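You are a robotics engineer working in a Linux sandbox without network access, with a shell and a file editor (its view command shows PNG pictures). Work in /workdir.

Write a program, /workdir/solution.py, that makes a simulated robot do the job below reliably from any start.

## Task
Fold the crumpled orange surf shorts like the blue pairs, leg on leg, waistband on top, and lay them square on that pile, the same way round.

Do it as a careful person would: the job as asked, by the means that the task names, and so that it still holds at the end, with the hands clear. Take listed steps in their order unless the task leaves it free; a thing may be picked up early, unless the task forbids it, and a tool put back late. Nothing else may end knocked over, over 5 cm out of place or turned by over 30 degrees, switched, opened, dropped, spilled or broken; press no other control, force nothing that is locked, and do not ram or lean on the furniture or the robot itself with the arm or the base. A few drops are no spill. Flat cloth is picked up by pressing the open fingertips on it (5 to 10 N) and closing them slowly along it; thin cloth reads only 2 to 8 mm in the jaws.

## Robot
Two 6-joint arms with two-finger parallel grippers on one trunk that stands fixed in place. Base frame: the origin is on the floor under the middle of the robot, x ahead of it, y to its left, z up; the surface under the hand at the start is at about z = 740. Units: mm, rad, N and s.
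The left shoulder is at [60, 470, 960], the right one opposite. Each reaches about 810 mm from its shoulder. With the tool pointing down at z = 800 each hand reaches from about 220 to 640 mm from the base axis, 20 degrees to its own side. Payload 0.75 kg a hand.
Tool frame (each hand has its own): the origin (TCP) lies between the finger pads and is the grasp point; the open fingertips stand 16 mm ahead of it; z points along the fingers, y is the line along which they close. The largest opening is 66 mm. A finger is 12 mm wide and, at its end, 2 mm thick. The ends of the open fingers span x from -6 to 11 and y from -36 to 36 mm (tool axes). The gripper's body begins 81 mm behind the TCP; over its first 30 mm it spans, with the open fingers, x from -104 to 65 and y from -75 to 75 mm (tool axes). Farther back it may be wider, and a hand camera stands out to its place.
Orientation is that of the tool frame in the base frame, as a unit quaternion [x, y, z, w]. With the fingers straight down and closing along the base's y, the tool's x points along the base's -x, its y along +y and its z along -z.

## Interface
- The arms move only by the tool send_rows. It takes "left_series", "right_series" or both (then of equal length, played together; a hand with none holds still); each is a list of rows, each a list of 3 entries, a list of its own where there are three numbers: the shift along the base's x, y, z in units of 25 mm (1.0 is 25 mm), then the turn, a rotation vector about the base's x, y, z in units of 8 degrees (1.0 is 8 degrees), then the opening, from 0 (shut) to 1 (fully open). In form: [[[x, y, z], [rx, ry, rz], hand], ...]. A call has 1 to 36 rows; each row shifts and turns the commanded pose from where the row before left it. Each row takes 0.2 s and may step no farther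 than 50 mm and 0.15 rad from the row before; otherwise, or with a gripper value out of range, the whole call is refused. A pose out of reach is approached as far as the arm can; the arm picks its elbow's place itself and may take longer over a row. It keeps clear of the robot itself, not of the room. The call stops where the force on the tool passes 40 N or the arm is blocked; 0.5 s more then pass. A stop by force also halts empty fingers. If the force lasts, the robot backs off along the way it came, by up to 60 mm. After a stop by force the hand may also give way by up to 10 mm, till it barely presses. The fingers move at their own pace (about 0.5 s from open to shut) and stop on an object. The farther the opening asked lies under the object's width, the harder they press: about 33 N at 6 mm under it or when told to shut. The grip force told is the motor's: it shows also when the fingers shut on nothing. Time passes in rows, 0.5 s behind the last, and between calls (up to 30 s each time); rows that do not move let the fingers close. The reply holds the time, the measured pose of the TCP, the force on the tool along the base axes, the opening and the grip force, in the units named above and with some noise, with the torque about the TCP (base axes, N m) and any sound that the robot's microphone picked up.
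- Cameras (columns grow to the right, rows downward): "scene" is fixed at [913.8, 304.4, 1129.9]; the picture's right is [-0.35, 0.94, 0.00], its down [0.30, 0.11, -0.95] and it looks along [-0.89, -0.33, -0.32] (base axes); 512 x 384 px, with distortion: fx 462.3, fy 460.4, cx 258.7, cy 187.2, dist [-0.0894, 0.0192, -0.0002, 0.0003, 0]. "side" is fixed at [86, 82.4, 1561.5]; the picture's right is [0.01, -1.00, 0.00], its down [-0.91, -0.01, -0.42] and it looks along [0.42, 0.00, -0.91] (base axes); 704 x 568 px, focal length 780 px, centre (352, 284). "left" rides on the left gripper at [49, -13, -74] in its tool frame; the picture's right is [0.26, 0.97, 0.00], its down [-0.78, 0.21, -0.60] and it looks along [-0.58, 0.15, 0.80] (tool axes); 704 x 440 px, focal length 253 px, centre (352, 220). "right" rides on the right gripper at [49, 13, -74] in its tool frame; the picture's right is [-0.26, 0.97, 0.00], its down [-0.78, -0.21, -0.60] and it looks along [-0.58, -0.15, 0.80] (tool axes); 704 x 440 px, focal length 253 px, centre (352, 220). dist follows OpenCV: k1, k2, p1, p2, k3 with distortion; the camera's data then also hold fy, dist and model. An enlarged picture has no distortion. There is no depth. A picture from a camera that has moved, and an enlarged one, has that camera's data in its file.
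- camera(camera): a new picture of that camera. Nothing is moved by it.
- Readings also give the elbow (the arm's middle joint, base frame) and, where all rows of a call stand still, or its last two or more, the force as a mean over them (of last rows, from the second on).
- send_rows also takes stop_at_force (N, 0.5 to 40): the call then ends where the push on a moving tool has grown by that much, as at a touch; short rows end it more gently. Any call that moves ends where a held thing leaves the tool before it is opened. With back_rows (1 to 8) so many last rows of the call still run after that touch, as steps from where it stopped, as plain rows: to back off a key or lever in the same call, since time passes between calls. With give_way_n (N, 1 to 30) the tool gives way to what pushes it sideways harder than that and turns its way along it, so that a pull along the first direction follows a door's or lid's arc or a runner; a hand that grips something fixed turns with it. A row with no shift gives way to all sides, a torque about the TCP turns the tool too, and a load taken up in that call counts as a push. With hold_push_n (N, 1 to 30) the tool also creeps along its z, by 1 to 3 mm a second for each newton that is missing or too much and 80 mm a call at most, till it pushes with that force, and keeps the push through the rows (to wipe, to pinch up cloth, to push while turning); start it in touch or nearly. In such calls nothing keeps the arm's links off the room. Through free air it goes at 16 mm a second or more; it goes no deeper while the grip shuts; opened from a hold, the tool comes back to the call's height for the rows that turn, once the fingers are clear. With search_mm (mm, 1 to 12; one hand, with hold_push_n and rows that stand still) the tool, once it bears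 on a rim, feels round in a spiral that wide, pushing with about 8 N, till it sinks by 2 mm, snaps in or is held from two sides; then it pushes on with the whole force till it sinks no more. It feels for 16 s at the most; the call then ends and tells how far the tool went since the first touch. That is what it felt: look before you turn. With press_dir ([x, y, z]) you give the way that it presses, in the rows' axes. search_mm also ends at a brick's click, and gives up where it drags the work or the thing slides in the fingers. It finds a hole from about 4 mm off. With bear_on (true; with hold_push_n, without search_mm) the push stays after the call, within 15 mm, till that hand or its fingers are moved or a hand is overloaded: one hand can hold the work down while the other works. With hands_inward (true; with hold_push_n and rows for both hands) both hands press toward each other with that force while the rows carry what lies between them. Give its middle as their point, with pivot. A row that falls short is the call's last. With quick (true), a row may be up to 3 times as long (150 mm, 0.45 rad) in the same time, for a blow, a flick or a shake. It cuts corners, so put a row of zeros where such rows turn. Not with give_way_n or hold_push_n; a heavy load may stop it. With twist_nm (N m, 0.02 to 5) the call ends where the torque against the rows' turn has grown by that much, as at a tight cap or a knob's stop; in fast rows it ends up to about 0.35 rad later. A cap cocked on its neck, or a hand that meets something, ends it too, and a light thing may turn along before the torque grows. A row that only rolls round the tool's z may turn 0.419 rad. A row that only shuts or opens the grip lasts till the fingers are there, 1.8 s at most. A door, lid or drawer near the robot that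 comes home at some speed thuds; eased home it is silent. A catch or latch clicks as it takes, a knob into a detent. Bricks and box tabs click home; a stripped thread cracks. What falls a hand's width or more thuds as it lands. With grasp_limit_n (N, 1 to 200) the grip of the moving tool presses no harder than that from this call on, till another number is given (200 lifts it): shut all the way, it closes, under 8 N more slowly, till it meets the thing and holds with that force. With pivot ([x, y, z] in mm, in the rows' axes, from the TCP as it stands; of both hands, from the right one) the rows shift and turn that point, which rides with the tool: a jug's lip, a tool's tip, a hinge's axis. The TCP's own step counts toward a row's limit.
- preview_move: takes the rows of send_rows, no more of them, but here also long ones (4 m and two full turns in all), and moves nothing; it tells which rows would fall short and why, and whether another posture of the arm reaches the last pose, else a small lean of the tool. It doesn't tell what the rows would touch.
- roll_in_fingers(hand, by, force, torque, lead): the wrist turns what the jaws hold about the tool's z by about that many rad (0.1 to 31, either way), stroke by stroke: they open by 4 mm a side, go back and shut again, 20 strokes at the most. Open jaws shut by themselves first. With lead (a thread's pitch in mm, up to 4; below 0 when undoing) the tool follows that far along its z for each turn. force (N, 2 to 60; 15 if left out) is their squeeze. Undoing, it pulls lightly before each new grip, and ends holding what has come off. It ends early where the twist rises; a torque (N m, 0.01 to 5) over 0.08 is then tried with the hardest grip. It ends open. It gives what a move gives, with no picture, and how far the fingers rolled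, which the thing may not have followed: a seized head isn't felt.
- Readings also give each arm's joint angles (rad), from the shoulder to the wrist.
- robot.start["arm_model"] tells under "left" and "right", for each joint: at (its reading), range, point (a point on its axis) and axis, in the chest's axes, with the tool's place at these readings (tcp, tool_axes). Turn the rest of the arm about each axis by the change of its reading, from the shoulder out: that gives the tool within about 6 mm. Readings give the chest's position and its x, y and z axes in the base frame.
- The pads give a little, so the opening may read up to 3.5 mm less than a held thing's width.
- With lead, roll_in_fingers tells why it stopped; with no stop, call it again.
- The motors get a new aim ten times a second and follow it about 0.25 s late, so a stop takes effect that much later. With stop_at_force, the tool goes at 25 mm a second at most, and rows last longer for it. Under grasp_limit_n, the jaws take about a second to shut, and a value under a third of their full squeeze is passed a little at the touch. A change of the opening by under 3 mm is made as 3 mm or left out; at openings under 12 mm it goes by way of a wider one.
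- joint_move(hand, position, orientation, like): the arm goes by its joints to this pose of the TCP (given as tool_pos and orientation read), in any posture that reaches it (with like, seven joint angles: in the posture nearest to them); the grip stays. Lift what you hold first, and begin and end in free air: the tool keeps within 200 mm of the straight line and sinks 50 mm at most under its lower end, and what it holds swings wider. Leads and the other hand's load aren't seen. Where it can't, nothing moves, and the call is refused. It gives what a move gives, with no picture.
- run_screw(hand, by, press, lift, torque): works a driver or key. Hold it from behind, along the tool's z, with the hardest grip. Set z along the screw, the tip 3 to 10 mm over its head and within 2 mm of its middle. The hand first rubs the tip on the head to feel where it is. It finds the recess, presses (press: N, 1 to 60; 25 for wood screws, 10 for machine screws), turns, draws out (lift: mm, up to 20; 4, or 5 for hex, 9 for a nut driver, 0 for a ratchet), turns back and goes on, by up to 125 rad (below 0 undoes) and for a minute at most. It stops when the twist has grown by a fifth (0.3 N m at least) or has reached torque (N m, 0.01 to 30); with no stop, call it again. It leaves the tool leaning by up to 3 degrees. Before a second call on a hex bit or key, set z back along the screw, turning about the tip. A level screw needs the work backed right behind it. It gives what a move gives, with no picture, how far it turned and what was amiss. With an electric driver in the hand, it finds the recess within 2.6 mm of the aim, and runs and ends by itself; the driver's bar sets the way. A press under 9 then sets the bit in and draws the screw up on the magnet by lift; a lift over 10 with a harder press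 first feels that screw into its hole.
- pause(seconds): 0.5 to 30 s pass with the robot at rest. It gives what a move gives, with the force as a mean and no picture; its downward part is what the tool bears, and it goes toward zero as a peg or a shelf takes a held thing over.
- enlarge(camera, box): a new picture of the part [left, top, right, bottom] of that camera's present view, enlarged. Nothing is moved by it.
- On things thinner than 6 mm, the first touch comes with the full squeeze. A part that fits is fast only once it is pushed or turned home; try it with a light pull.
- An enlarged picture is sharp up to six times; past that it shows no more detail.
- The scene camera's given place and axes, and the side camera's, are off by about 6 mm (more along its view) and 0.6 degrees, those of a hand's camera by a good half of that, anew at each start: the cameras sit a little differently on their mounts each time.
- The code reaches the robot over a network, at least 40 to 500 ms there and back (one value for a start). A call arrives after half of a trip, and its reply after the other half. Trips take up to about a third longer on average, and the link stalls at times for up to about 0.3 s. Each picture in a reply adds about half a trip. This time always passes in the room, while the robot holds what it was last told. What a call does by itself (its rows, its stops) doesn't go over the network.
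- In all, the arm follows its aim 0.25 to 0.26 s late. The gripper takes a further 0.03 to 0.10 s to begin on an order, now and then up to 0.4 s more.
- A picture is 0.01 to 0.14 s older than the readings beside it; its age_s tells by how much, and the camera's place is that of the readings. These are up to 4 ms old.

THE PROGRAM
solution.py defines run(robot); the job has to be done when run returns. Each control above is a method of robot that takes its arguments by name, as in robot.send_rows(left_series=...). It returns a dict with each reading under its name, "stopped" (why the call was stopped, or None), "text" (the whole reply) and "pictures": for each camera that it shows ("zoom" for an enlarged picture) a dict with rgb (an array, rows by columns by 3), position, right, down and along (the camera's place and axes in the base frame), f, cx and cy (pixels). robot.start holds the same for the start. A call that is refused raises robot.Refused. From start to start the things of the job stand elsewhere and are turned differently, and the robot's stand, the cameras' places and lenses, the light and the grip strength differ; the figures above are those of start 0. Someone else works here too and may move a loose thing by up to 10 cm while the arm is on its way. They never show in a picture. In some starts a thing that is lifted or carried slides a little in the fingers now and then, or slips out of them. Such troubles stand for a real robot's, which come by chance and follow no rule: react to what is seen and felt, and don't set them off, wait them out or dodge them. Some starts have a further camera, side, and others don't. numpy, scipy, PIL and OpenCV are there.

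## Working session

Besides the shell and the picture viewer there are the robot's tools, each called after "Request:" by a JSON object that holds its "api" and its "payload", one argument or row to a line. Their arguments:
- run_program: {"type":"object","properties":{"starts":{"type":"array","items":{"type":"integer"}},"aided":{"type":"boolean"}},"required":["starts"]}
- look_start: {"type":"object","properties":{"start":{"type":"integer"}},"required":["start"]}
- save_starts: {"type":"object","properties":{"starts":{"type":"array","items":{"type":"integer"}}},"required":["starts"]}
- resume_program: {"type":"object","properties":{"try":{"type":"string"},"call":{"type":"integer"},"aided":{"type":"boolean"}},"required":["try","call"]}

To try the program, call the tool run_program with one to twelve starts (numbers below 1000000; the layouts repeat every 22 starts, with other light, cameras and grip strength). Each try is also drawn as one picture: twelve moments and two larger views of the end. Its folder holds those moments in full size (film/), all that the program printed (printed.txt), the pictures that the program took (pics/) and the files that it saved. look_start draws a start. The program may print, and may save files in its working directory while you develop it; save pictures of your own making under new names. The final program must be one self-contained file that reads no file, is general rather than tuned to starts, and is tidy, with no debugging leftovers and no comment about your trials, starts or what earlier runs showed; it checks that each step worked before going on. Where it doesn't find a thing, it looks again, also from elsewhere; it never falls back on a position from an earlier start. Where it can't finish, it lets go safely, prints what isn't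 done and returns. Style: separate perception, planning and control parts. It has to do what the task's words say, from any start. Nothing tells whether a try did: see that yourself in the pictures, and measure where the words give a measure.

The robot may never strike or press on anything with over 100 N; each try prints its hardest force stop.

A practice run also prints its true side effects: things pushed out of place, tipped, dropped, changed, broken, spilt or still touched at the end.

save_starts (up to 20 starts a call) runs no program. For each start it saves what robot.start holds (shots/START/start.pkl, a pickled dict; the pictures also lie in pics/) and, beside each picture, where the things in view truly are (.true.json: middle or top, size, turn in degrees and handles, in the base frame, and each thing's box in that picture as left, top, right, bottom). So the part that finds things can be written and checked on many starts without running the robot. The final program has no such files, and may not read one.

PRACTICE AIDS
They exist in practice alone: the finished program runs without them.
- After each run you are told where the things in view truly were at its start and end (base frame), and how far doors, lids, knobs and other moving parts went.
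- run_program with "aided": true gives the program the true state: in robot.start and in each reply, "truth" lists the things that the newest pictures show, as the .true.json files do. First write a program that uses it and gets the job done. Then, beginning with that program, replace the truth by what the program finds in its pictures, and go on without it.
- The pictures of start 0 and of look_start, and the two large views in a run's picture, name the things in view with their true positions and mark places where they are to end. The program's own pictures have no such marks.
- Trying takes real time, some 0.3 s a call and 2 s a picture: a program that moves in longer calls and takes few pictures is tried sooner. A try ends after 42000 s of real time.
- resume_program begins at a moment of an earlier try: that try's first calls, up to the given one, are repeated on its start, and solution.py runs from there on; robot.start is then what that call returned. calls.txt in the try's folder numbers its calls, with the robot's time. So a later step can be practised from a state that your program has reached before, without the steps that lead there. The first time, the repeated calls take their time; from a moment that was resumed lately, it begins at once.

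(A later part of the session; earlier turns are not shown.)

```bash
                   (2, at(depth, z + 7, 0.4)), (2, at(depth, z + 13, 0)), (1, at(depth, z + 14, 0))]
            arms.move(*[(rows, pose.moved(lead)) for rows, pose in way])
            if arms.holds(LEFT, 3.0 if depth == 19 else 1.5):
                return True
            z -= 4
            arms.move((2, at(depth, z + 2).moved(lead)), (3, at(-8, z - 2).moved(lead)))
        return False

    def take_hems(self, heap, grasps):
        """One hem alone reads thinner than two; then the fingers try again, pressing deeper."""
        arms = self.arms
        for z in (727, 723, None):
            arms.pinch(grasps)
            if arms.holds(RIGHT, 2.3) or z is None:
                break
            arms.move((3, grasps[0].closing(0, 5)), (2, grasps[0].hover(42)))
            grasps = arms.close_in([hems_grasp(offset(heap.hems, heap.turn, 8, 5, 751), heap.turn, z)])
            if not grasps:
                break
        return arms.holds(RIGHT, 2.3)

    def lay_leg_on_leg(self):
        arms = self.arms
        arms.move((4, arms.aim[LEFT].moved(90 * UP), arms.aim[RIGHT].moved(110 * UP)))
        if not (arms.holds(LEFT) and arms.holds(RIGHT) and arms.move(*plan_leg_on_leg(self.pile))):
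            raise Failed("the shorts slipped or caught while they were laid leg on leg")
        left, right = arms.aim[LEFT].but(opening=0.35), arms.aim[RIGHT].but(opening=0.6)
        arms.move((1, left.moved(4 * UP), right.moved(2 * UP)),
                  (2, left.moved([0, 25, 15]), right.moved(8 * UP)),
                  (2, left.moved([0, 60, 80]), right.moved(90 * UP)))
        return Half.expected_at(left.tip + [-25, 25, 0])

    def locate_half(self, guess):
        """The corners of the shorts as they lie leg on leg; the pile is checked on as well."""
        arms, pile = self.arms, self.pile
        self.pile = pile.moved(self.pile_corner(PILE_HIP, pile.hip, -90, [55]) - pile.hip)
        arms.move((1, arms.aim[RIGHT].moved(70 * UP)), quick=True)
        hems = HEM_END if lies_clear(pile) else replace(HEM_END, z=780)
        corners = [arms.home_in(hand, mark, point, guess.turn, 85) for hand, mark, point in (
            (RIGHT, hems, guess.hem_end), (LEFT, BAND_END, guess.band_end), (LEFT, FOLD_END, guess.fold_end))]
        half = Half(*[need(point, "the shorts do not lie leg on leg") for point in corners[::-1]])
        return need(half if half.in_shape else None, "the shorts do not lie leg on leg")

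    def smooth(self, half):
        """Wipes the legs flat and draws the hip clear of the pile."""
        for _ in range(WIPES):
            half = self.locate_half(half)
            self.arms.wipe(*plan_wipe(half, self.pile))
        gap = GAP_CLEAR if lies_clear(self.pile) else GAP_FOR_HIP
        short = np.array([0, self.pile.near[1] + gap - half.fold_end[1], 0])
        if short[1] > 22:
            self.arms.draw(Pose(LEFT, half.place(55, 135, 729), 90 + half.turn), short + [0, 20, 0])
            half = half.moved(short)
        return self.locate_half(half)

    def take_across(self, half):
        """Both hands get the line across the hips; returns how far apart they hold it."""
        arms = self.arms
        for attempt in range(TRIES):
            half = self.smooth(half)
            hip = half.band_end + 0.63 * (half.hem_end - half.band_end) + [12, 0, 0]
            grasps = arms.close_in([fold_grasp(half.place(FOLD_AT, 0, 750)),
                                    hip_grasp(at_height(hip, 750), half.band_end, 718 - 3 * attempt)])
            if grasps and arms.pinch(grasps):
                left, right = arms.aim[LEFT], arms.aim[RIGHT]
                if FIRM: arms.move((3, left, right), grasp_limit_n=FIRM)
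                slack = 18 * heading(angle_of(left.tip - right.tip))
                arms.move((2, left.moved(22 * UP), right.moved(slack + 28 * UP)),
                          (4, left.moved(110 * UP), right.moved(slack + 120 * UP)))
                if arms.holds(LEFT) and arms.holds(RIGHT, 5.4 if attempt < TRIES - 1 else 3):
                    return flat_distance(left.tip, right.tip + slack)
                if FIRM: arms.move((1, arms.aim[LEFT], arms.aim[RIGHT]), grasp_limit_n=200)
                half = half.moved(np.array([0, -25, 0]))
            arms.let_go()
        raise Failed("the shorts lie leg on leg, but could not be taken across the hips")

    def lay_on_pile(self, span):
        arms, pile = self.arms, self.pile
        for legs in (plan_hang(arms.aim[LEFT].tip, span, pile), plan_lay(span, pile)):
            if not (arms.move(*legs) and arms.holds(LEFT) and arms.holds(RIGHT)):
                raise Failed("the shorts slipped or caught on the way to the pile")
        left = arms.aim[LEFT].but(out=0, opening=0.35)
        arms.move((2, left.moved([0, 3, 0])), (2, left.moved([-25, 40, 25])), (2, left.moved([-45, 125, 90])))
        arms.move((1, watch_pose(pile)), quick=True)
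        return Packet(at_height(arms.tip(RIGHT), TOW_HEIGHT), span + 5, pile.turn + SLANT + 8)

    def tow(self, packet):
        """In ever shorter stretches, each planned from where the far left corner is seen."""
        arms, pile = self.arms, self.pile
        for stretch in range(8):
            path = [packet.grip] + plan_tow(packet, pile)
            length = path_length(path)
            if length < 7:
                break
            lead, legs = (arms.aim[RIGHT].tip - packet.grip) * [1, 1, 0], []
            for point in along_path(path, length if length < 45 else length / 2):
                packet = packet.towed(point)
                legs.append((1, packet.hand(pile, lead)))
            if not (arms.move(*legs) and arms.holds(RIGHT)):
                raise Failed("the folded shorts slipped or caught before they were square on the pile")
            packet = replace(packet, grip=at_height(arms.tip(RIGHT), TOW_HEIGHT))
            end = find_packet_end(arms.look(LEFT, self.camera_turn[LEFT]), packet.end, packet.turn, pile)
            if end is not None:
                packet = packet.with_end(end, pile)
        down = arms.aim[RIGHT].moved(-13 * UP)
        arms.move((2, down), (2, down.moved([-6, 0, 2], opening=0.45)), (3, down.moved([-12, 0, 70], opening=0.45)))

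    def check(self):
        self.arms.move((1, pile_view(self.pile.near), ASIDE[LEFT]), quick=True)
        over = need(overhang(self.arms.look(RIGHT, self.camera_turn[RIGHT]), self.pile),
                    "the shorts are not on the pile")
        off = [f"{edge} edge by {by:.0f} mm" for edge, by in over.items() if not -25 <= by <= 15]
        if off:
            raise Failed("the shorts lie folded on the pile, but off its " + ", ".join(off))


WIPES, TRIES, FIRM = 1, 3, 0


def run(robot):
    job = Job(robot)
    try:
        job.do()
    except (Failed, robot.Refused) as trouble:
        job.arms.let_go(TOW_HEIGHT)
        print("Not done:", trouble)
    else:
        print("The shorts lie folded on the pile.")
E
cat > exp/dbg2.py <<'E'


import json, os, traceback
np.set_printoptions(suppress=True, precision=0, linewidth=200)
DBG = {}
I = lambda v: 'None' if v is None else ' '.join('%.0f' % x for x in np.ravel(v))
P_ = lambda *a: print(*a, end='; ')
class SPY:
    def __init__(s, robot):
        s.r = robot; s.start = robot.start; s.Refused = robot.Refused; s.f = open('log.jsonl', 'w'); s.tr = s.blue = s.pending = None; s.n = 0; s.arms = None; DBG['spy'] = s; s.log('start', robot.start)
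    def log(s, tag, r):
        for t in r.get('truth', []):
            if t['name'].startswith('orange'): s.tr = t
            if 'blue' in t['name'] and t['centre'][2] > 758:
                if s.blue and flat_distance(s.blue['centre'], t['centre']) + abs(s.blue['yaw'] - t['yaw']) > 3: P_('PILE MOVED', s.n, I(np.subtract(t['centre'], s.blue['centre'])[:2]))
                s.blue = t
        d = {k: v for k, v in r.items() if k not in ('pictures', 'text', 'arm_model')}; d['tag'] = tag; d['call'] = s.n; s.n += 1
        if s.arms: d['aim'] = {h: [*p.tip, p.yaw, p.out, p.across, p.opening] for h, p in s.arms.aim.items()}
        s.f.write(json.dumps(d, default=lambda o: o.tolist()) + '\n'); s.f.flush(); return r
    def flush(s):
        if s.pending: r, s.pending = s.pending, None; s.log('move', r)
    def send_rows(s, **k):
        s.flush(); r = s.r.send_rows(**k); odd = [f'{a[:24]} {str(b)[:60]}' for a, b in r.items() if a.startswith('stopped in') or 'out of reach' in a]
        if odd: P_(f'!{s.n} t={r["time"]}', *odd)
        s.pending = r; return r
    def camera(s, camera): s.flush(); return s.log('cam ' + camera, s.r.camera(camera=camera))
def hook(owner, name, after=None, before=None):
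    old = owner[name] if isinstance(owner, dict) else getattr(owner, name)
    def new(*a, **k):
        if before: before(*a, **k)
        r = old(*a, **k)
        if after: after(r, *a, **k)
        return r
    owner.__setitem__(name, new) if isinstance(owner, dict) else setattr(owner, name, new)
def true_pile():
    b = DBG['spy'].blue
    if not b: return DBG['job'].pile
    c = np.array(b['centre'], float); t = b['yaw'] + 90; n = c - 139 * heading(t) + 158.5 * heading(t + 90); return Pile(n, n + 278 * heading(t), n + 280 * heading(t - 90))
def GRIP(tag):
    a = DBG['job'].arms; P_(tag, *['%.1f/%.0f' % (a.opening(h), a.reading[h + '_grip_force']) for h in HANDS if a.opening(h) < 30])
def on_survey(r, j):
    p = true_pile(); P_('pile', I(p.near[:2]), 'err', ', '.join(I((getattr(j.pile, n) - getattr(p, n))[:2]) for n in ('near', 'far', 'hip')))
def on_half(h, *a):
    if not isinstance(h, Half): return
    t = DBG['spy'].tr; m = lambda p: I(((np.array(p) - h.fold_end) @ axes_at(h.turn).T)[::-1] * [-1, 1])
    print('\n half t%.0f turn %.0f x %.0f gap %.0f' % (DBG['job'].arms.reading['time'], h.turn, h.fold_end[0], h.fold_end[1] - DBG['job'].pile.near[1]), 'W', m(h.band_end), 'O', m(h.hem_end), 'side %.0f' % h.side, end=' ')
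    if t: c = np.array(t['own_corners']); P_('| err N', I((h.fold_end - t['neck'])[:2]), 'W', I((h.band_end - c[2:].mean(0))[:2]), 'O', m(c[0]), ',', m(c[1]), 'dW %.0f' % flat_distance(c[2], c[3]), 'top %.0f' % t['top_z'])
def on_plan(path, packet, pile):
    t = DBG['spy'].tr; s = packet
    for q in path: s = s.towed(q)
    P_('h', I(pile.measure(packet.grip) - [pile.measure(pile.hip)[0], 0]), 'th %.0f' % (packet.turn - pile.turn), 'N', I(pile.measure(DBG['end']) if DBG.get('end') is not None else None), '/', I(true_pile().measure(np.array(t['neck']))) if t else '', 'L%.0f' % path_length([packet.grip] + path))
def on_check(r, view, pile):
    t = DBG['spy'].tr; print('\n over', None if r is None else I(list(r.values())), end=' ')
    if t:
        p = true_pile(); m = p.measure(np.array(t['corners'] + t['own_corners'] + [t['neck']])); true = [-m[:, 0].min(), m[:, 0].max() - 278, -m[:, 1].min(), m[:, 1].max() - 317]
        P_('true', I(true), 'OK' if all(-25 <= x <= 15 for x in true) else 'off', '| box', ', '.join(I(q) for q in m[:4]), '|', ', '.join(n + ' ' + I(q) for n, q in zip(['O', 'O', 'W', 'W', 'N'], m[4:])), 'top %.0f' % t['top_z'], 't', DBG['job'].arms.reading['time'])
def at_hang(*a):
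    pass
real_run = run
def run(robot):
    spy = SPY(robot); G = globals(); k = variant(spy); values = variant_values(k); G.update(values); P_('variant', k, *values.values())
    def made(r, j, robot): DBG['job'] = j; spy.arms = j.arms
    if not G.get('HOOKED'):
        G['HOOKED'] = True
        hook(Job, '__init__', lambda r, j, robot: (DBG.update(job=j), setattr(DBG['spy'], 'arms', j.arms))); hook(Arms, '_play', lambda *a, **k: DBG['spy'].flush())
        hook(Job, 'survey', on_survey); hook(Job, 'locate_half', on_half); hook(G, 'plan_tow', on_plan); hook(G, 'overhang', on_check)
        hook(G, 'find_packet_end', lambda r, *a: DBG.update(end=r)); hook(Arms, 'draw', lambda r, a, p, s: P_('draw', I(s[:2]))); hook(Arms, 'let_go', before=lambda *a: GRIP('LET GO'))
        hook(Job, 'take_waist', lambda r, *a: GRIP('waist %s' % r)); hook(Arms, 'pinch', lambda r, a, g: GRIP('pinch lean %.0f' % np.hypot(g[-1].pose.out, g[-1].pose.across)))
        hook(Job, 'take_across', lambda r, *a: GRIP('span %.0f' % r)); hook(Job, 'lay_on_pile', lambda *a: (GRIP('laid'), print()))
        hook(G, 'plan_wipe', lambda r, h, p: P_('wipe z', I(r[1].tip[2])))
        EXTRA(G)
    DBG.pop('end', None)
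    try: real_run(spy)
    except Exception: print(traceback.format_exc()[-600:])
E
cat > exp/v1.py <<'E'

def variant_values(k):
    return dict(WIPES=[1, 2][k % 3 == 0], TRIES=[2, 1][k == 0], FIRM=[0, 40][k % 2], HIP_INSET=46)
def EXTRA(G): pass
E
cat > mk3.py <<'E'
"""mk3.py variants.py starts...: builds solution.py with the logging wrapper; mk3.py alone: the plain program"""
import sys,pickle,glob
src=''.join(open(f).read() for f in sorted(glob.glob('src/[a-e]_*.py')))
if sys.argv[1:]:
    src+=open('exp/dbg2.py').read()+open(sys.argv[1]).read()
    keys=[pickle.load(open(f'shots/{i}/start.pkl','rb')) for i in sys.argv[2:]]
    src+=f"KEYS={[k['left_tool_pos']+k['right_tool_pos']+list(map(float,k['pictures']['scene']['position'])) for k in keys]}\ndef variant(robot): s=robot.start; return int(np.argmin(np.linalg.norm(np.array(KEYS)-(s['left_tool_pos']+s['right_tool_pos']+list(s['pictures']['scene']['position'])),axis=1))) if KEYS else 0\n"
open('solution.py','w').write(src)
E
sed -e "s/^def feel.*/def feel(s,p): s.move((3,p)); s.move((3,p.moved([0,0,-25]))); return 740/" -e "s/m.find_band_end=.*/m.find_packet_end=lambda v,g,t,p:g/" -e "s/s.cloth=np.array(\[(x-15,y,750),(x+170,y,750),(x+255,y-230,750),(x+275,y-440,750),(x-15,y-430,750)\])/s.cloth=np.array([(x-25,y,750),(x+160,y,750),(x+235,y-230,750),(x+265,y-455,750),(x-25,y-430,750)])/" dry4.py > dry5.py
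python - <<'E'
s=open('/workdir/dry5.py').read()
s=s.replace("        if s.k==1 and not s.pulled and len","        if s.k==0 and len(k.get('left_series',[]))>12 and 'right_series' not in k and not k.get('quick') and s.s['left_opening']>60: s.cloth=s.cloth+np.sum([r[0] for r in k['left_series']],0)*[25,25,0]\n        if s.k==1 and not s.pulled and len").replace("max(5.5,r[2]*66)","max(5.6,r[2]*66)").replace("s.t=dict(s.t,own_corners=[c[4],c[4],c[2],c[2]],neck=c[1])","s.t=dict(s.t,corners=c[:4],own_corners=[c[4],c[4],c[2],c[2]],neck=c[1])")
open('/workdir/dry5.py','w').write(s)
E
python mk3.py exp/v1.py 21 13 9 19 3 6 15 18 7 14 11 1; python dry5.py 1 9 13 14 > tmp/dry.txt 2>&1; cut -c1-700 tmp/dry.txt
```

```text
== start 1
variant 11 1 2 40 46; pile 294 -254 err 3 2, 3 -3, -3 11; waist True 5.6/0; pinch lean 9 5.6/0 5.6/0; 
 half t65 turn -0 x 287 gap 487 W 0 185 O 454 289 side 465 | err N -24 -1 W 472 234 O 235 -286 , 235 -286 dW 0 top 825; wipe z 730; 
 half t82 turn -0 x 287 gap 487 W 0 185 O 454 289 side 465 | err N -24 -1 W 472 235 O 235 -287 , 235 -287 dW 0 top 825; pinch lean 14 5.6/0 5.6/0; span 188 5.6/0 5.6/0; laid 5.6/0; 
h 212 115 th 50 N None / 230 -460 L305; h 175 214 th 37 N 250 -86 / 266 -17 L157; h 100 224 th 20 N 262 -39 / 266 -17 L80; h 62 212 th 10 N 266 -20 / 266 -17 L40; h 28 193 th 1 N 267 -2 / 266 -17 L9; h 27 192 th 0 N 267 -2 / 266 -17 L12; h 27 193 th 0 N 267 -2 / 266 -17 L6; 
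 over 20 -28 18 -17 true 12 -12 22 -20 off | box -12 -22, 266 -17, 263 168, 184 199 | O 183 297, O 183 297, W 263 168, W 263 168, N 266 -17 top 825 t 119.1; LET GO; Not done: the shorts lie folded on the pile, but off its near edge by 20 mm, far edge by -28 mm, left edge by 18 mm
cpu 2.2

== start 9
variant 2 1 2 0 46; pile 294 -154 err 1 4, -0 -1, -1 14; draw 0 -79; waist True 5.6/0; pinch lean 0 5.6/0 5.6/0; 
 half t77 turn -0 x 283 gap 343 W -1 185 O 449 286 side 461 | err N -25 -1 W 468 192 O 194 -283 , 194 -283 dW 0 top 825; wipe z 762; draw 0 62; 
 half t98 turn -1 x 283 gap 405 W -1 185 O 450 287 side 462 | err N -25 61 W 468 254 O 257 -281 , 257 -281 dW 0 top 825; pinch lean 18 5.6/0 5.6/0; span 182 5.6/0 5.6/0; laid 5.6/0; 
h 203 110 th 50 N None / 179 -453 L321; h 182 208 th 40 N 249 -91 / 266 -17 L165; h 103 221 th 22 N 262 -42 / 266 -17 L84; h 63 210 th 12 N 266 -23 / 266 -17 L43; h 27 188 th 2 N 268 -5 / 266 -17 L11; h 26 187 th 1 N 268 -5 / 266 -17 L15; h 26 188 th 1 N 267 -5 / 266 -17 L30; h 26 190 th 2 N 266 -4 / 266 -17 L48; 
 over 20 -30 18 -18 true 12 -12 22 -20 off | box -12 -22, 266 -17, 263 168, 184 199 | O 183 297, O 183 297, W 263 168, W 263 168, N 266 -17 top 825 t 138.0; LET GO; Not done: the shorts lie folded on the pile, but off its near edge by 20 mm, far edge by -30 mm, left edge by 18 mm
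cpu 2.5

== start 13
variant 1 1 2 40 46; pile 344 -204 err 4 1, 4 -3, -4 10; draw -11 -142; waist True 5.6/0; pinch lean 0 5.6/0 5.6/0; 
 half t78 turn -0 x 336 gap 343 W -1 185 O 453 289 side 466 | err N -26 0 W 521 141 O 143 -336 , 143 -336 dW 0 top 825; wipe z 762; draw 0 62; 
 half t99 turn -1 x 336 gap 405 W -1 185 O 455 290 side 468 | err N -26 62 W 521 202 O 206 -334 , 206 -334 dW 0 top 825; pinch lean 20 5.6/0 5.6/0; span 187 5.6/0 5.6/0; laid 5.6/0; 
h 213 114 th 50 N None / 221 -465 L304; h 175 214 th 37 N 250 -85 / 266 -17 L156; h 100 224 th 20 N 261 -38 / 266 -17 L79; h 62 212 th 10 N 265 -20 / 266 -17 L40; h 28 192 th 0 N 266 -2 / 266 -17 L3; 
 over 20 -28 18 -19 true 12 -12 22 -20 off | box -12 -22, 266 -17, 263 168, 184 199 | O 183 297, O 183 297, W 263 168, W 263 168, N 266 -17 top 825 t 133.70000000000002; LET GO; Not done: the shorts lie folded on the pile, but off its near edge by 20 mm, far edge by -28 mm, left edge by 18 mm
cpu 1.8

== start 14
variant 9 2 2 40 46; pile 294 -254 err 6 3, 6 -2, -2 8; draw 17 -110; waist True 5.6/0; pinch lean 0 5.6/0 5.6/0; 
 half t77 turn 1 x 287 gap 487 W 2 185 O 456 291 side 466 | err N -27 -1 W 472 235 O 232 -290 , 232 -290 dW 0 top 825; wipe z 730; 
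 half t94 turn 1 x 287 gap 487 W 2 185 O 456 291 side 467 | err N -28 -1 W 472 236 O 232 -290 , 232 -290 dW 0 top 825; wipe z 730; 
 half t111 turn 1 x 287 gap 487 W 2 185 O 456 291 side 467 | err N -28 -1 W 472 236 O 232 -289 , 232 -289 dW 0 top 825; pinch lean 16 5.6/0 5.6/0; span 188 5.6/0 5.6/0; laid 5.6/0; 
h 214 115 th 50 N None / 210 -519 L299; h 173 217 th 36 N 250 -83 / 266 -17 L153; h 99 226 th 19 N 261 -36 / 266 -17 L78; h 62 215 th 10 N 264 -17 / 266 -17 L39; h 29 195 th 1 N 266 0 / 266 -17 L5; 
 over 20 -29 19 -19 true 12 -12 22 -20 off | box -12 -22, 266 -17, 263 168, 184 199 | O 183 297, O 183 297, W 263 168, W 263 168, N 266 -17 top 825 t 145.60000000000002; LET GO; Not done: the shorts lie folded on the pile, but off its near edge by 20 mm, far edge by -29 mm, left edge by 19 mm
cpu 1.9
```

```bash
cd /workdir; ls; wc -l src/*.py solution.py exp/v1.py exp/dbg2.py
```

```text
dry.py
dry2.py
dry3.py
dry4.py
dry5.py
endv.py
exp
hb.py
hf.py
lastside.py
lg.py
lg2.py
mk.py
mk2.py
mk3.py
mkstate.py
mont.py
pics
pk.py
pm.py
rs.py
runs
seq.py
shots
solution.py
src
src_old
start0
sv.py
tmp
tools.py
tw.py
vw.py
vw2.py
wt.py
    59 src/a_base.py
   315 src/b_perception.py
   380 src/c_planning.py
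   171 src/d_control.py
   241 src/e_job.py
  1246 solution.py
     4 exp/v1.py
    74 exp/dbg2.py
  2490 total
```

```bash
cd /workdir; cat src/a_base.py src/e_job.py
```

```text
"""Fold the orange surf shorts leg on leg, then across, and lay them on the blue pile.

1. The left hand takes the middle of the waistband and the right hand both inner hems. Lifted
   so, the shorts fall leg on leg, and they are drawn out flat on the table.
2. One hand holds them down while the other wipes the legs smooth.
3. Both hands take them across the hips and lay them down legs first, aslant on the pile.
4. The right hand tows them square onto the pile, while the left hand's camera watches.

Lengths are in mm and angles in degrees, in the base frame.
"""
import re
from dataclasses import dataclass, field, replace
from typing import Callable

import cv2
import numpy as np
from scipy.optimize import least_squares
from scipy.spatial.transform import Rotation

LEFT, RIGHT = "left", "right"
HANDS = (LEFT, RIGHT)
SHOULDER = {LEFT: np.array([60.0, 470, 960]), RIGHT: np.array([60.0, -470, 960])}
TABLE = 740.0
TIP = 16.0  # from the TCP to the fingertips
WRIST = 215.7  # from the wrist to the fingertips
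UP = np.array([0.0, 0, 1])


class Failed(Exception):
    """A step did not work; the message says what is not done."""


def heading(angle):
    return np.array([np.cos(np.radians(angle)), np.sin(np.radians(angle)), 0.0])


def axes_at(turn):
    """Ahead and to the left, for a thing that is turned by that much."""
    return np.array([heading(turn), heading(turn + 90)])


def angle_of(vector):
    return float(np.degrees(np.arctan2(vector[1], vector[0])))


def wrap(angle, centre=0.0):
    return (angle - centre + 180) % 360 - 180 + centre


def at_height(point, z):
    return np.array([point[0], point[1], z], float)


def offset(point, turn, ahead, left, z):
    return at_height(point + ahead * heading(turn) + left * heading(turn + 90), z)


def flat_distance(a, b):
    return float(np.hypot(a[0] - b[0], a[1] - b[1]))


# ------------------------------------------------------------------------------- the job


def need(found, what):
    if found is None:
        raise Failed(what)
    return found


class Job:
    """The steps in their order, and what is known of the pile and of the cameras."""

    def __init__(self, robot):
        self.arms = Arms(robot)
        self.start_pictures = robot.start["pictures"]
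        self.pile = None
        self.camera_turn = {}

    def do(self):
        self.survey()
        self.take_heap()
        half = self.lay_leg_on_leg()
        span = self.take_across(half)
        packet = self.lay_on_pile(span)
        self.tow(packet)
        self.check()

    def survey(self):
        """Finds the pile; its corners also tell how the cameras are turned at their far views."""
        arms = self.arms
        arms.move((1, TABLE_VIEWS[0], pile_view(PILE_PLACES[0])), quick=True)
        for hand in HANDS:
            arms.mount[hand] = mount_shift(hand, [arms.picture(hand), self.start_pictures[hand]])
        for place in PILE_PLACES:
            arms.move((1, pile_view(place)), quick=True)
            rough = find_pile(arms.look(RIGHT), place + [139, -158, 0])
            if rough is not None:
                break
        rough = need(rough, "the blue pile was not found")
        self.pile = pile = Pile(self.pile_corner(PILE_NEAR, rough.near),
                                self.pile_corner(PILE_FAR, rough.far),
                                self.pile_corner(PILE_HIP, rough.hip, yaw=-90))
        arms.table_edge = pile.near[0] - 60
        for poses in ([pile_view(pile.near)], [watch_pose(pile), ASIDE[RIGHT]]):
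            arms.move((1, *poses), quick=True)
            view = arms.look(poses[0].hand)
            seen = need(find_pile(view, pile.place(139, 120, 0)), "the blue pile was lost from view")
            self.camera_turn[poses[0].hand] = view.turn_onto([seen.near, seen.far], [pile.near, pile.far])

    def pile_corner(self, mark, guess, yaw=0, heights=(130, 55)):
        for height in heights:
            guess = need(self.arms.home_in(RIGHT, mark, guess, 0, height, yaw),
                         "a corner of the blue pile was not found")
        return guess

    def locate_heap(self):
        """The crumpled shorts, drawn to where both hands reach them."""
        arms = self.arms
        for attempt in range(6):
            arms.move((1, TABLE_VIEWS[attempt // 2]), quick=True)
            rough = find_heap(arms.look(LEFT), np.array([450.0, 110, 0]))
            hems = None if rough is None else arms.home_in(LEFT, HEM_TIPS, rough.hems, rough.turn)
            if hems is None:
                continue
            waist = arms.home_in(LEFT, WAIST_TIP, rough.waist + hems - rough.hems, rough.turn)
            if waist is None or not 200 < flat_distance(waist, hems) < 285:
                continue
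            heap = Heap(waist, hems)
            nearer = plan_draw_nearer(heap)
            if nearer is None:
                return heap
            arms.draw(*nearer)
        raise Failed("the orange shorts were not found within reach")

    def take_heap(self):
        """The left hand gets the middle of the waistband and the right one both inner hems."""
        arms = self.arms
        for _ in range(3):
            heap = self.locate_heap()
            grasps = arms.close_in([hems_grasp(heap.hems, heap.turn, 733)])
            if grasps and self.take_waist(heap) and self.take_hems(heap, grasps):
                return
            arms.let_go(TABLE + 45)
            arms.move((1, ASIDE[RIGHT]), quick=True)
        raise Failed("the waistband and the hems could not be grasped")

    def take_waist(self, heap):
        """Slides a finger under the corner where the waistband is doubled over, and shuts."""
        arms, turn = self.arms, heap.turn
        corner_ = offset(heap.waist, turn, 3, -19, TABLE + BAND_HEIGHT)

        def at(depth, z, opening=1.0):
            return spatula(corner_, turn, depth, z, opening)

        def seen_in(view, z, reach):
            seen = find_band_corner(view, at_height(corner_, z), turn, reach)
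            return at_height(corner_, z) if seen is None else seen

        arms.move((1, at(-45, 835)), quick=True)
        arms.move((3, at(-32, 782)))
        view = arms.look(LEFT)
        corner_ = find_band_corner(view, corner_, turn, 35)
        table = None if corner_ is None else arms.feel_table(at(-32, 757))
        if table is None:
            return False
        corner_, z = seen_in(view, table + BAND_HEIGHT, 25), table + 24.5
        lead = arms.creep([at(-30, z - 14), at(-24, z - 7), at(-18, z - 3), at(-12, z)])
        corner_ = seen_in(arms.look(LEFT), corner_[2], 15)
        lead = arms.creep([at(-6, z)], lead)
        for depth in (19, 28):
            way = [(2, at(depth / 2, z)), (2, at(depth, z + 1)), (1, at(depth, z + 1)),
                   (2, at(depth, z + 7, 0.4)), (2, at(depth, z + 13, 0)), (1, at(depth, z + 14, 0))]
            arms.move(*[(rows, pose.moved(lead)) for rows, pose in way])
            if arms.holds(LEFT, 3.0 if depth == 19 else 1.5):
                return True
            z -= 4
            arms.move((2, at(depth, z + 2).moved(lead)), (3, at(-8, z - 2).moved(lead)))
        return False

    def take_hems(self, heap, grasps):
        """One hem alone reads thinner than two; then the fingers try again, pressing deeper."""
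        arms = self.arms
        for z in (727, 723, None):
            arms.pinch(grasps)
            if arms.holds(RIGHT, 2.3) or z is None:
                break
            arms.move((3, grasps[0].closing(0, 5)), (2, grasps[0].hover(42)))
            grasps = arms.close_in([hems_grasp(offset(heap.hems, heap.turn, 8, 5, 751), heap.turn, z)])
            if not grasps:
                break
        return arms.holds(RIGHT, 2.3)

    def lay_leg_on_leg(self):
        arms = self.arms
        arms.move((4, arms.aim[LEFT].moved(90 * UP), arms.aim[RIGHT].moved(110 * UP)))
        if not (arms.holds(LEFT) and arms.holds(RIGHT) and arms.move(*plan_leg_on_leg(self.pile))):
            raise Failed("the shorts slipped or caught while they were laid leg on leg")
        left, right = arms.aim[LEFT].but(opening=0.35), arms.aim[RIGHT].but(opening=0.6)
        arms.move((1, left.moved(4 * UP), right.moved(2 * UP)),
                  (2, left.moved([0, 25, 15]), right.moved(8 * UP)),
                  (2, left.moved([0, 60, 80]), right.moved(90 * UP)))
        return Half.expected_at(left.tip + [-25, 25, 0])

    def locate_half(self, guess):
        """The corners of the shorts as they lie leg on leg; the pile is checked on as well."""
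        arms, pile = self.arms, self.pile
        self.pile = pile.moved(self.pile_corner(PILE_HIP, pile.hip, -90, [55]) - pile.hip)
        arms.move((1, arms.aim[RIGHT].moved(70 * UP)), quick=True)
        hems = HEM_END if lies_clear(pile) else replace(HEM_END, z=780)
        corners = [arms.home_in(hand, mark, point, guess.turn, 85) for hand, mark, point in (
            (RIGHT, hems, guess.hem_end), (LEFT, BAND_END, guess.band_end), (LEFT, FOLD_END, guess.fold_end))]
        half = Half(*[need(point, "the shorts do not lie leg on leg") for point in corners[::-1]])
        return need(half if half.in_shape else None, "the shorts do not lie leg on leg")

    def smooth(self, half):
        """Wipes the legs flat and draws the hip clear of the pile."""
        for _ in range(WIPES):
            half = self.locate_half(half)
            self.arms.wipe(*plan_wipe(half, self.pile))
        gap = GAP_CLEAR if lies_clear(self.pile) else GAP_FOR_HIP
        short = np.array([0, self.pile.near[1] + gap - half.fold_end[1], 0])
        if short[1] > 22:
            self.arms.draw(Pose(LEFT, half.place(55, 135, 729), 90 + half.turn), short + [0, 20, 0])
            half = half.moved(short)
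        return self.locate_half(half)

    def take_across(self, half):
        """Both hands get the line across the hips; returns how far apart they hold it."""
        arms = self.arms
        for attempt in range(TRIES):
            half = self.smooth(half)
            hip = half.band_end + 0.63 * (half.hem_end - half.band_end) + [12, 0, 0]
            grasps = arms.close_in([fold_grasp(half.place(FOLD_AT, 0, 750)),
                                    hip_grasp(at_height(hip, 750), half.band_end, 718 - 3 * attempt)])
            if grasps and arms.pinch(grasps):
                left, right = arms.aim[LEFT], arms.aim[RIGHT]
                if FIRM: arms.move((3, left, right), grasp_limit_n=FIRM)
                slack = 18 * heading(angle_of(left.tip - right.tip))
                arms.move((2, left.moved(22 * UP), right.moved(slack + 28 * UP)),
                          (4, left.moved(110 * UP), right.moved(slack + 120 * UP)))
                if arms.holds(LEFT) and arms.holds(RIGHT, 5.4 if attempt < TRIES - 1 else 3):
                    return flat_distance(left.tip, right.tip + slack)
                if FIRM: arms.move((1, arms.aim[LEFT], arms.aim[RIGHT]), grasp_limit_n=200)
                half = half.moved(np.array([0, -25, 0]))
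            arms.let_go()
        raise Failed("the shorts lie leg on leg, but could not be taken across the hips")

    def lay_on_pile(self, span):
        arms, pile = self.arms, self.pile
        for legs in (plan_hang(arms.aim[LEFT].tip, span, pile), plan_lay(span, pile)):
            if not (arms.move(*legs) and arms.holds(LEFT) and arms.holds(RIGHT)):
                raise Failed("the shorts slipped or caught on the way to the pile")
        left = arms.aim[LEFT].but(out=0, opening=0.35)
        arms.move((2, left.moved([0, 3, 0])), (2, left.moved([-25, 40, 25])), (2, left.moved([-45, 125, 90])))
        arms.move((1, watch_pose(pile)), quick=True)
        return Packet(at_height(arms.tip(RIGHT), TOW_HEIGHT), span + 5, pile.turn + SLANT + 8)

    def tow(self, packet):
        """In ever shorter stretches, each planned from where the far left corner is seen."""
        arms, pile = self.arms, self.pile
        for stretch in range(8):
            path = [packet.grip] + plan_tow(packet, pile)
            length = path_length(path)
            if length < 7:
                break
            lead, legs = (arms.aim[RIGHT].tip - packet.grip) * [1, 1, 0], []
            for point in along_path(path, length if length < 45 else length / 2):
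                packet = packet.towed(point)
                legs.append((1, packet.hand(pile, lead)))
            if not (arms.move(*legs) and arms.holds(RIGHT)):
                raise Failed("the folded shorts slipped or caught before they were square on the pile")
            packet = replace(packet, grip=at_height(arms.tip(RIGHT), TOW_HEIGHT))
            end = find_packet_end(arms.look(LEFT, self.camera_turn[LEFT]), packet.end, packet.turn, pile)
            if end is not None:
                packet = packet.with_end(end, pile)
        down = arms.aim[RIGHT].moved(-13 * UP)
        arms.move((2, down), (2, down.moved([-6, 0, 2], opening=0.45)), (3, down.moved([-12, 0, 70], opening=0.45)))

    def check(self):
        self.arms.move((1, pile_view(self.pile.near), ASIDE[LEFT]), quick=True)
        over = need(overhang(self.arms.look(RIGHT, self.camera_turn[RIGHT]), self.pile),
                    "the shorts are not on the pile")
        off = [f"{edge} edge by {by:.0f} mm" for edge, by in over.items() if not -25 <= by <= 15]
        if off:
            raise Failed("the shorts lie folded on the pile, but off its " + ", ".join(off))


WIPES, TRIES, FIRM = 1, 3, 0


def run(robot):
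    job = Job(robot)
    try:
        job.do()
    except (Failed, robot.Refused) as trouble:
        job.arms.let_go(TOW_HEIGHT)
        print("Not done:", trouble)
    else:
        print("The shorts lie folded on the pile.")
```

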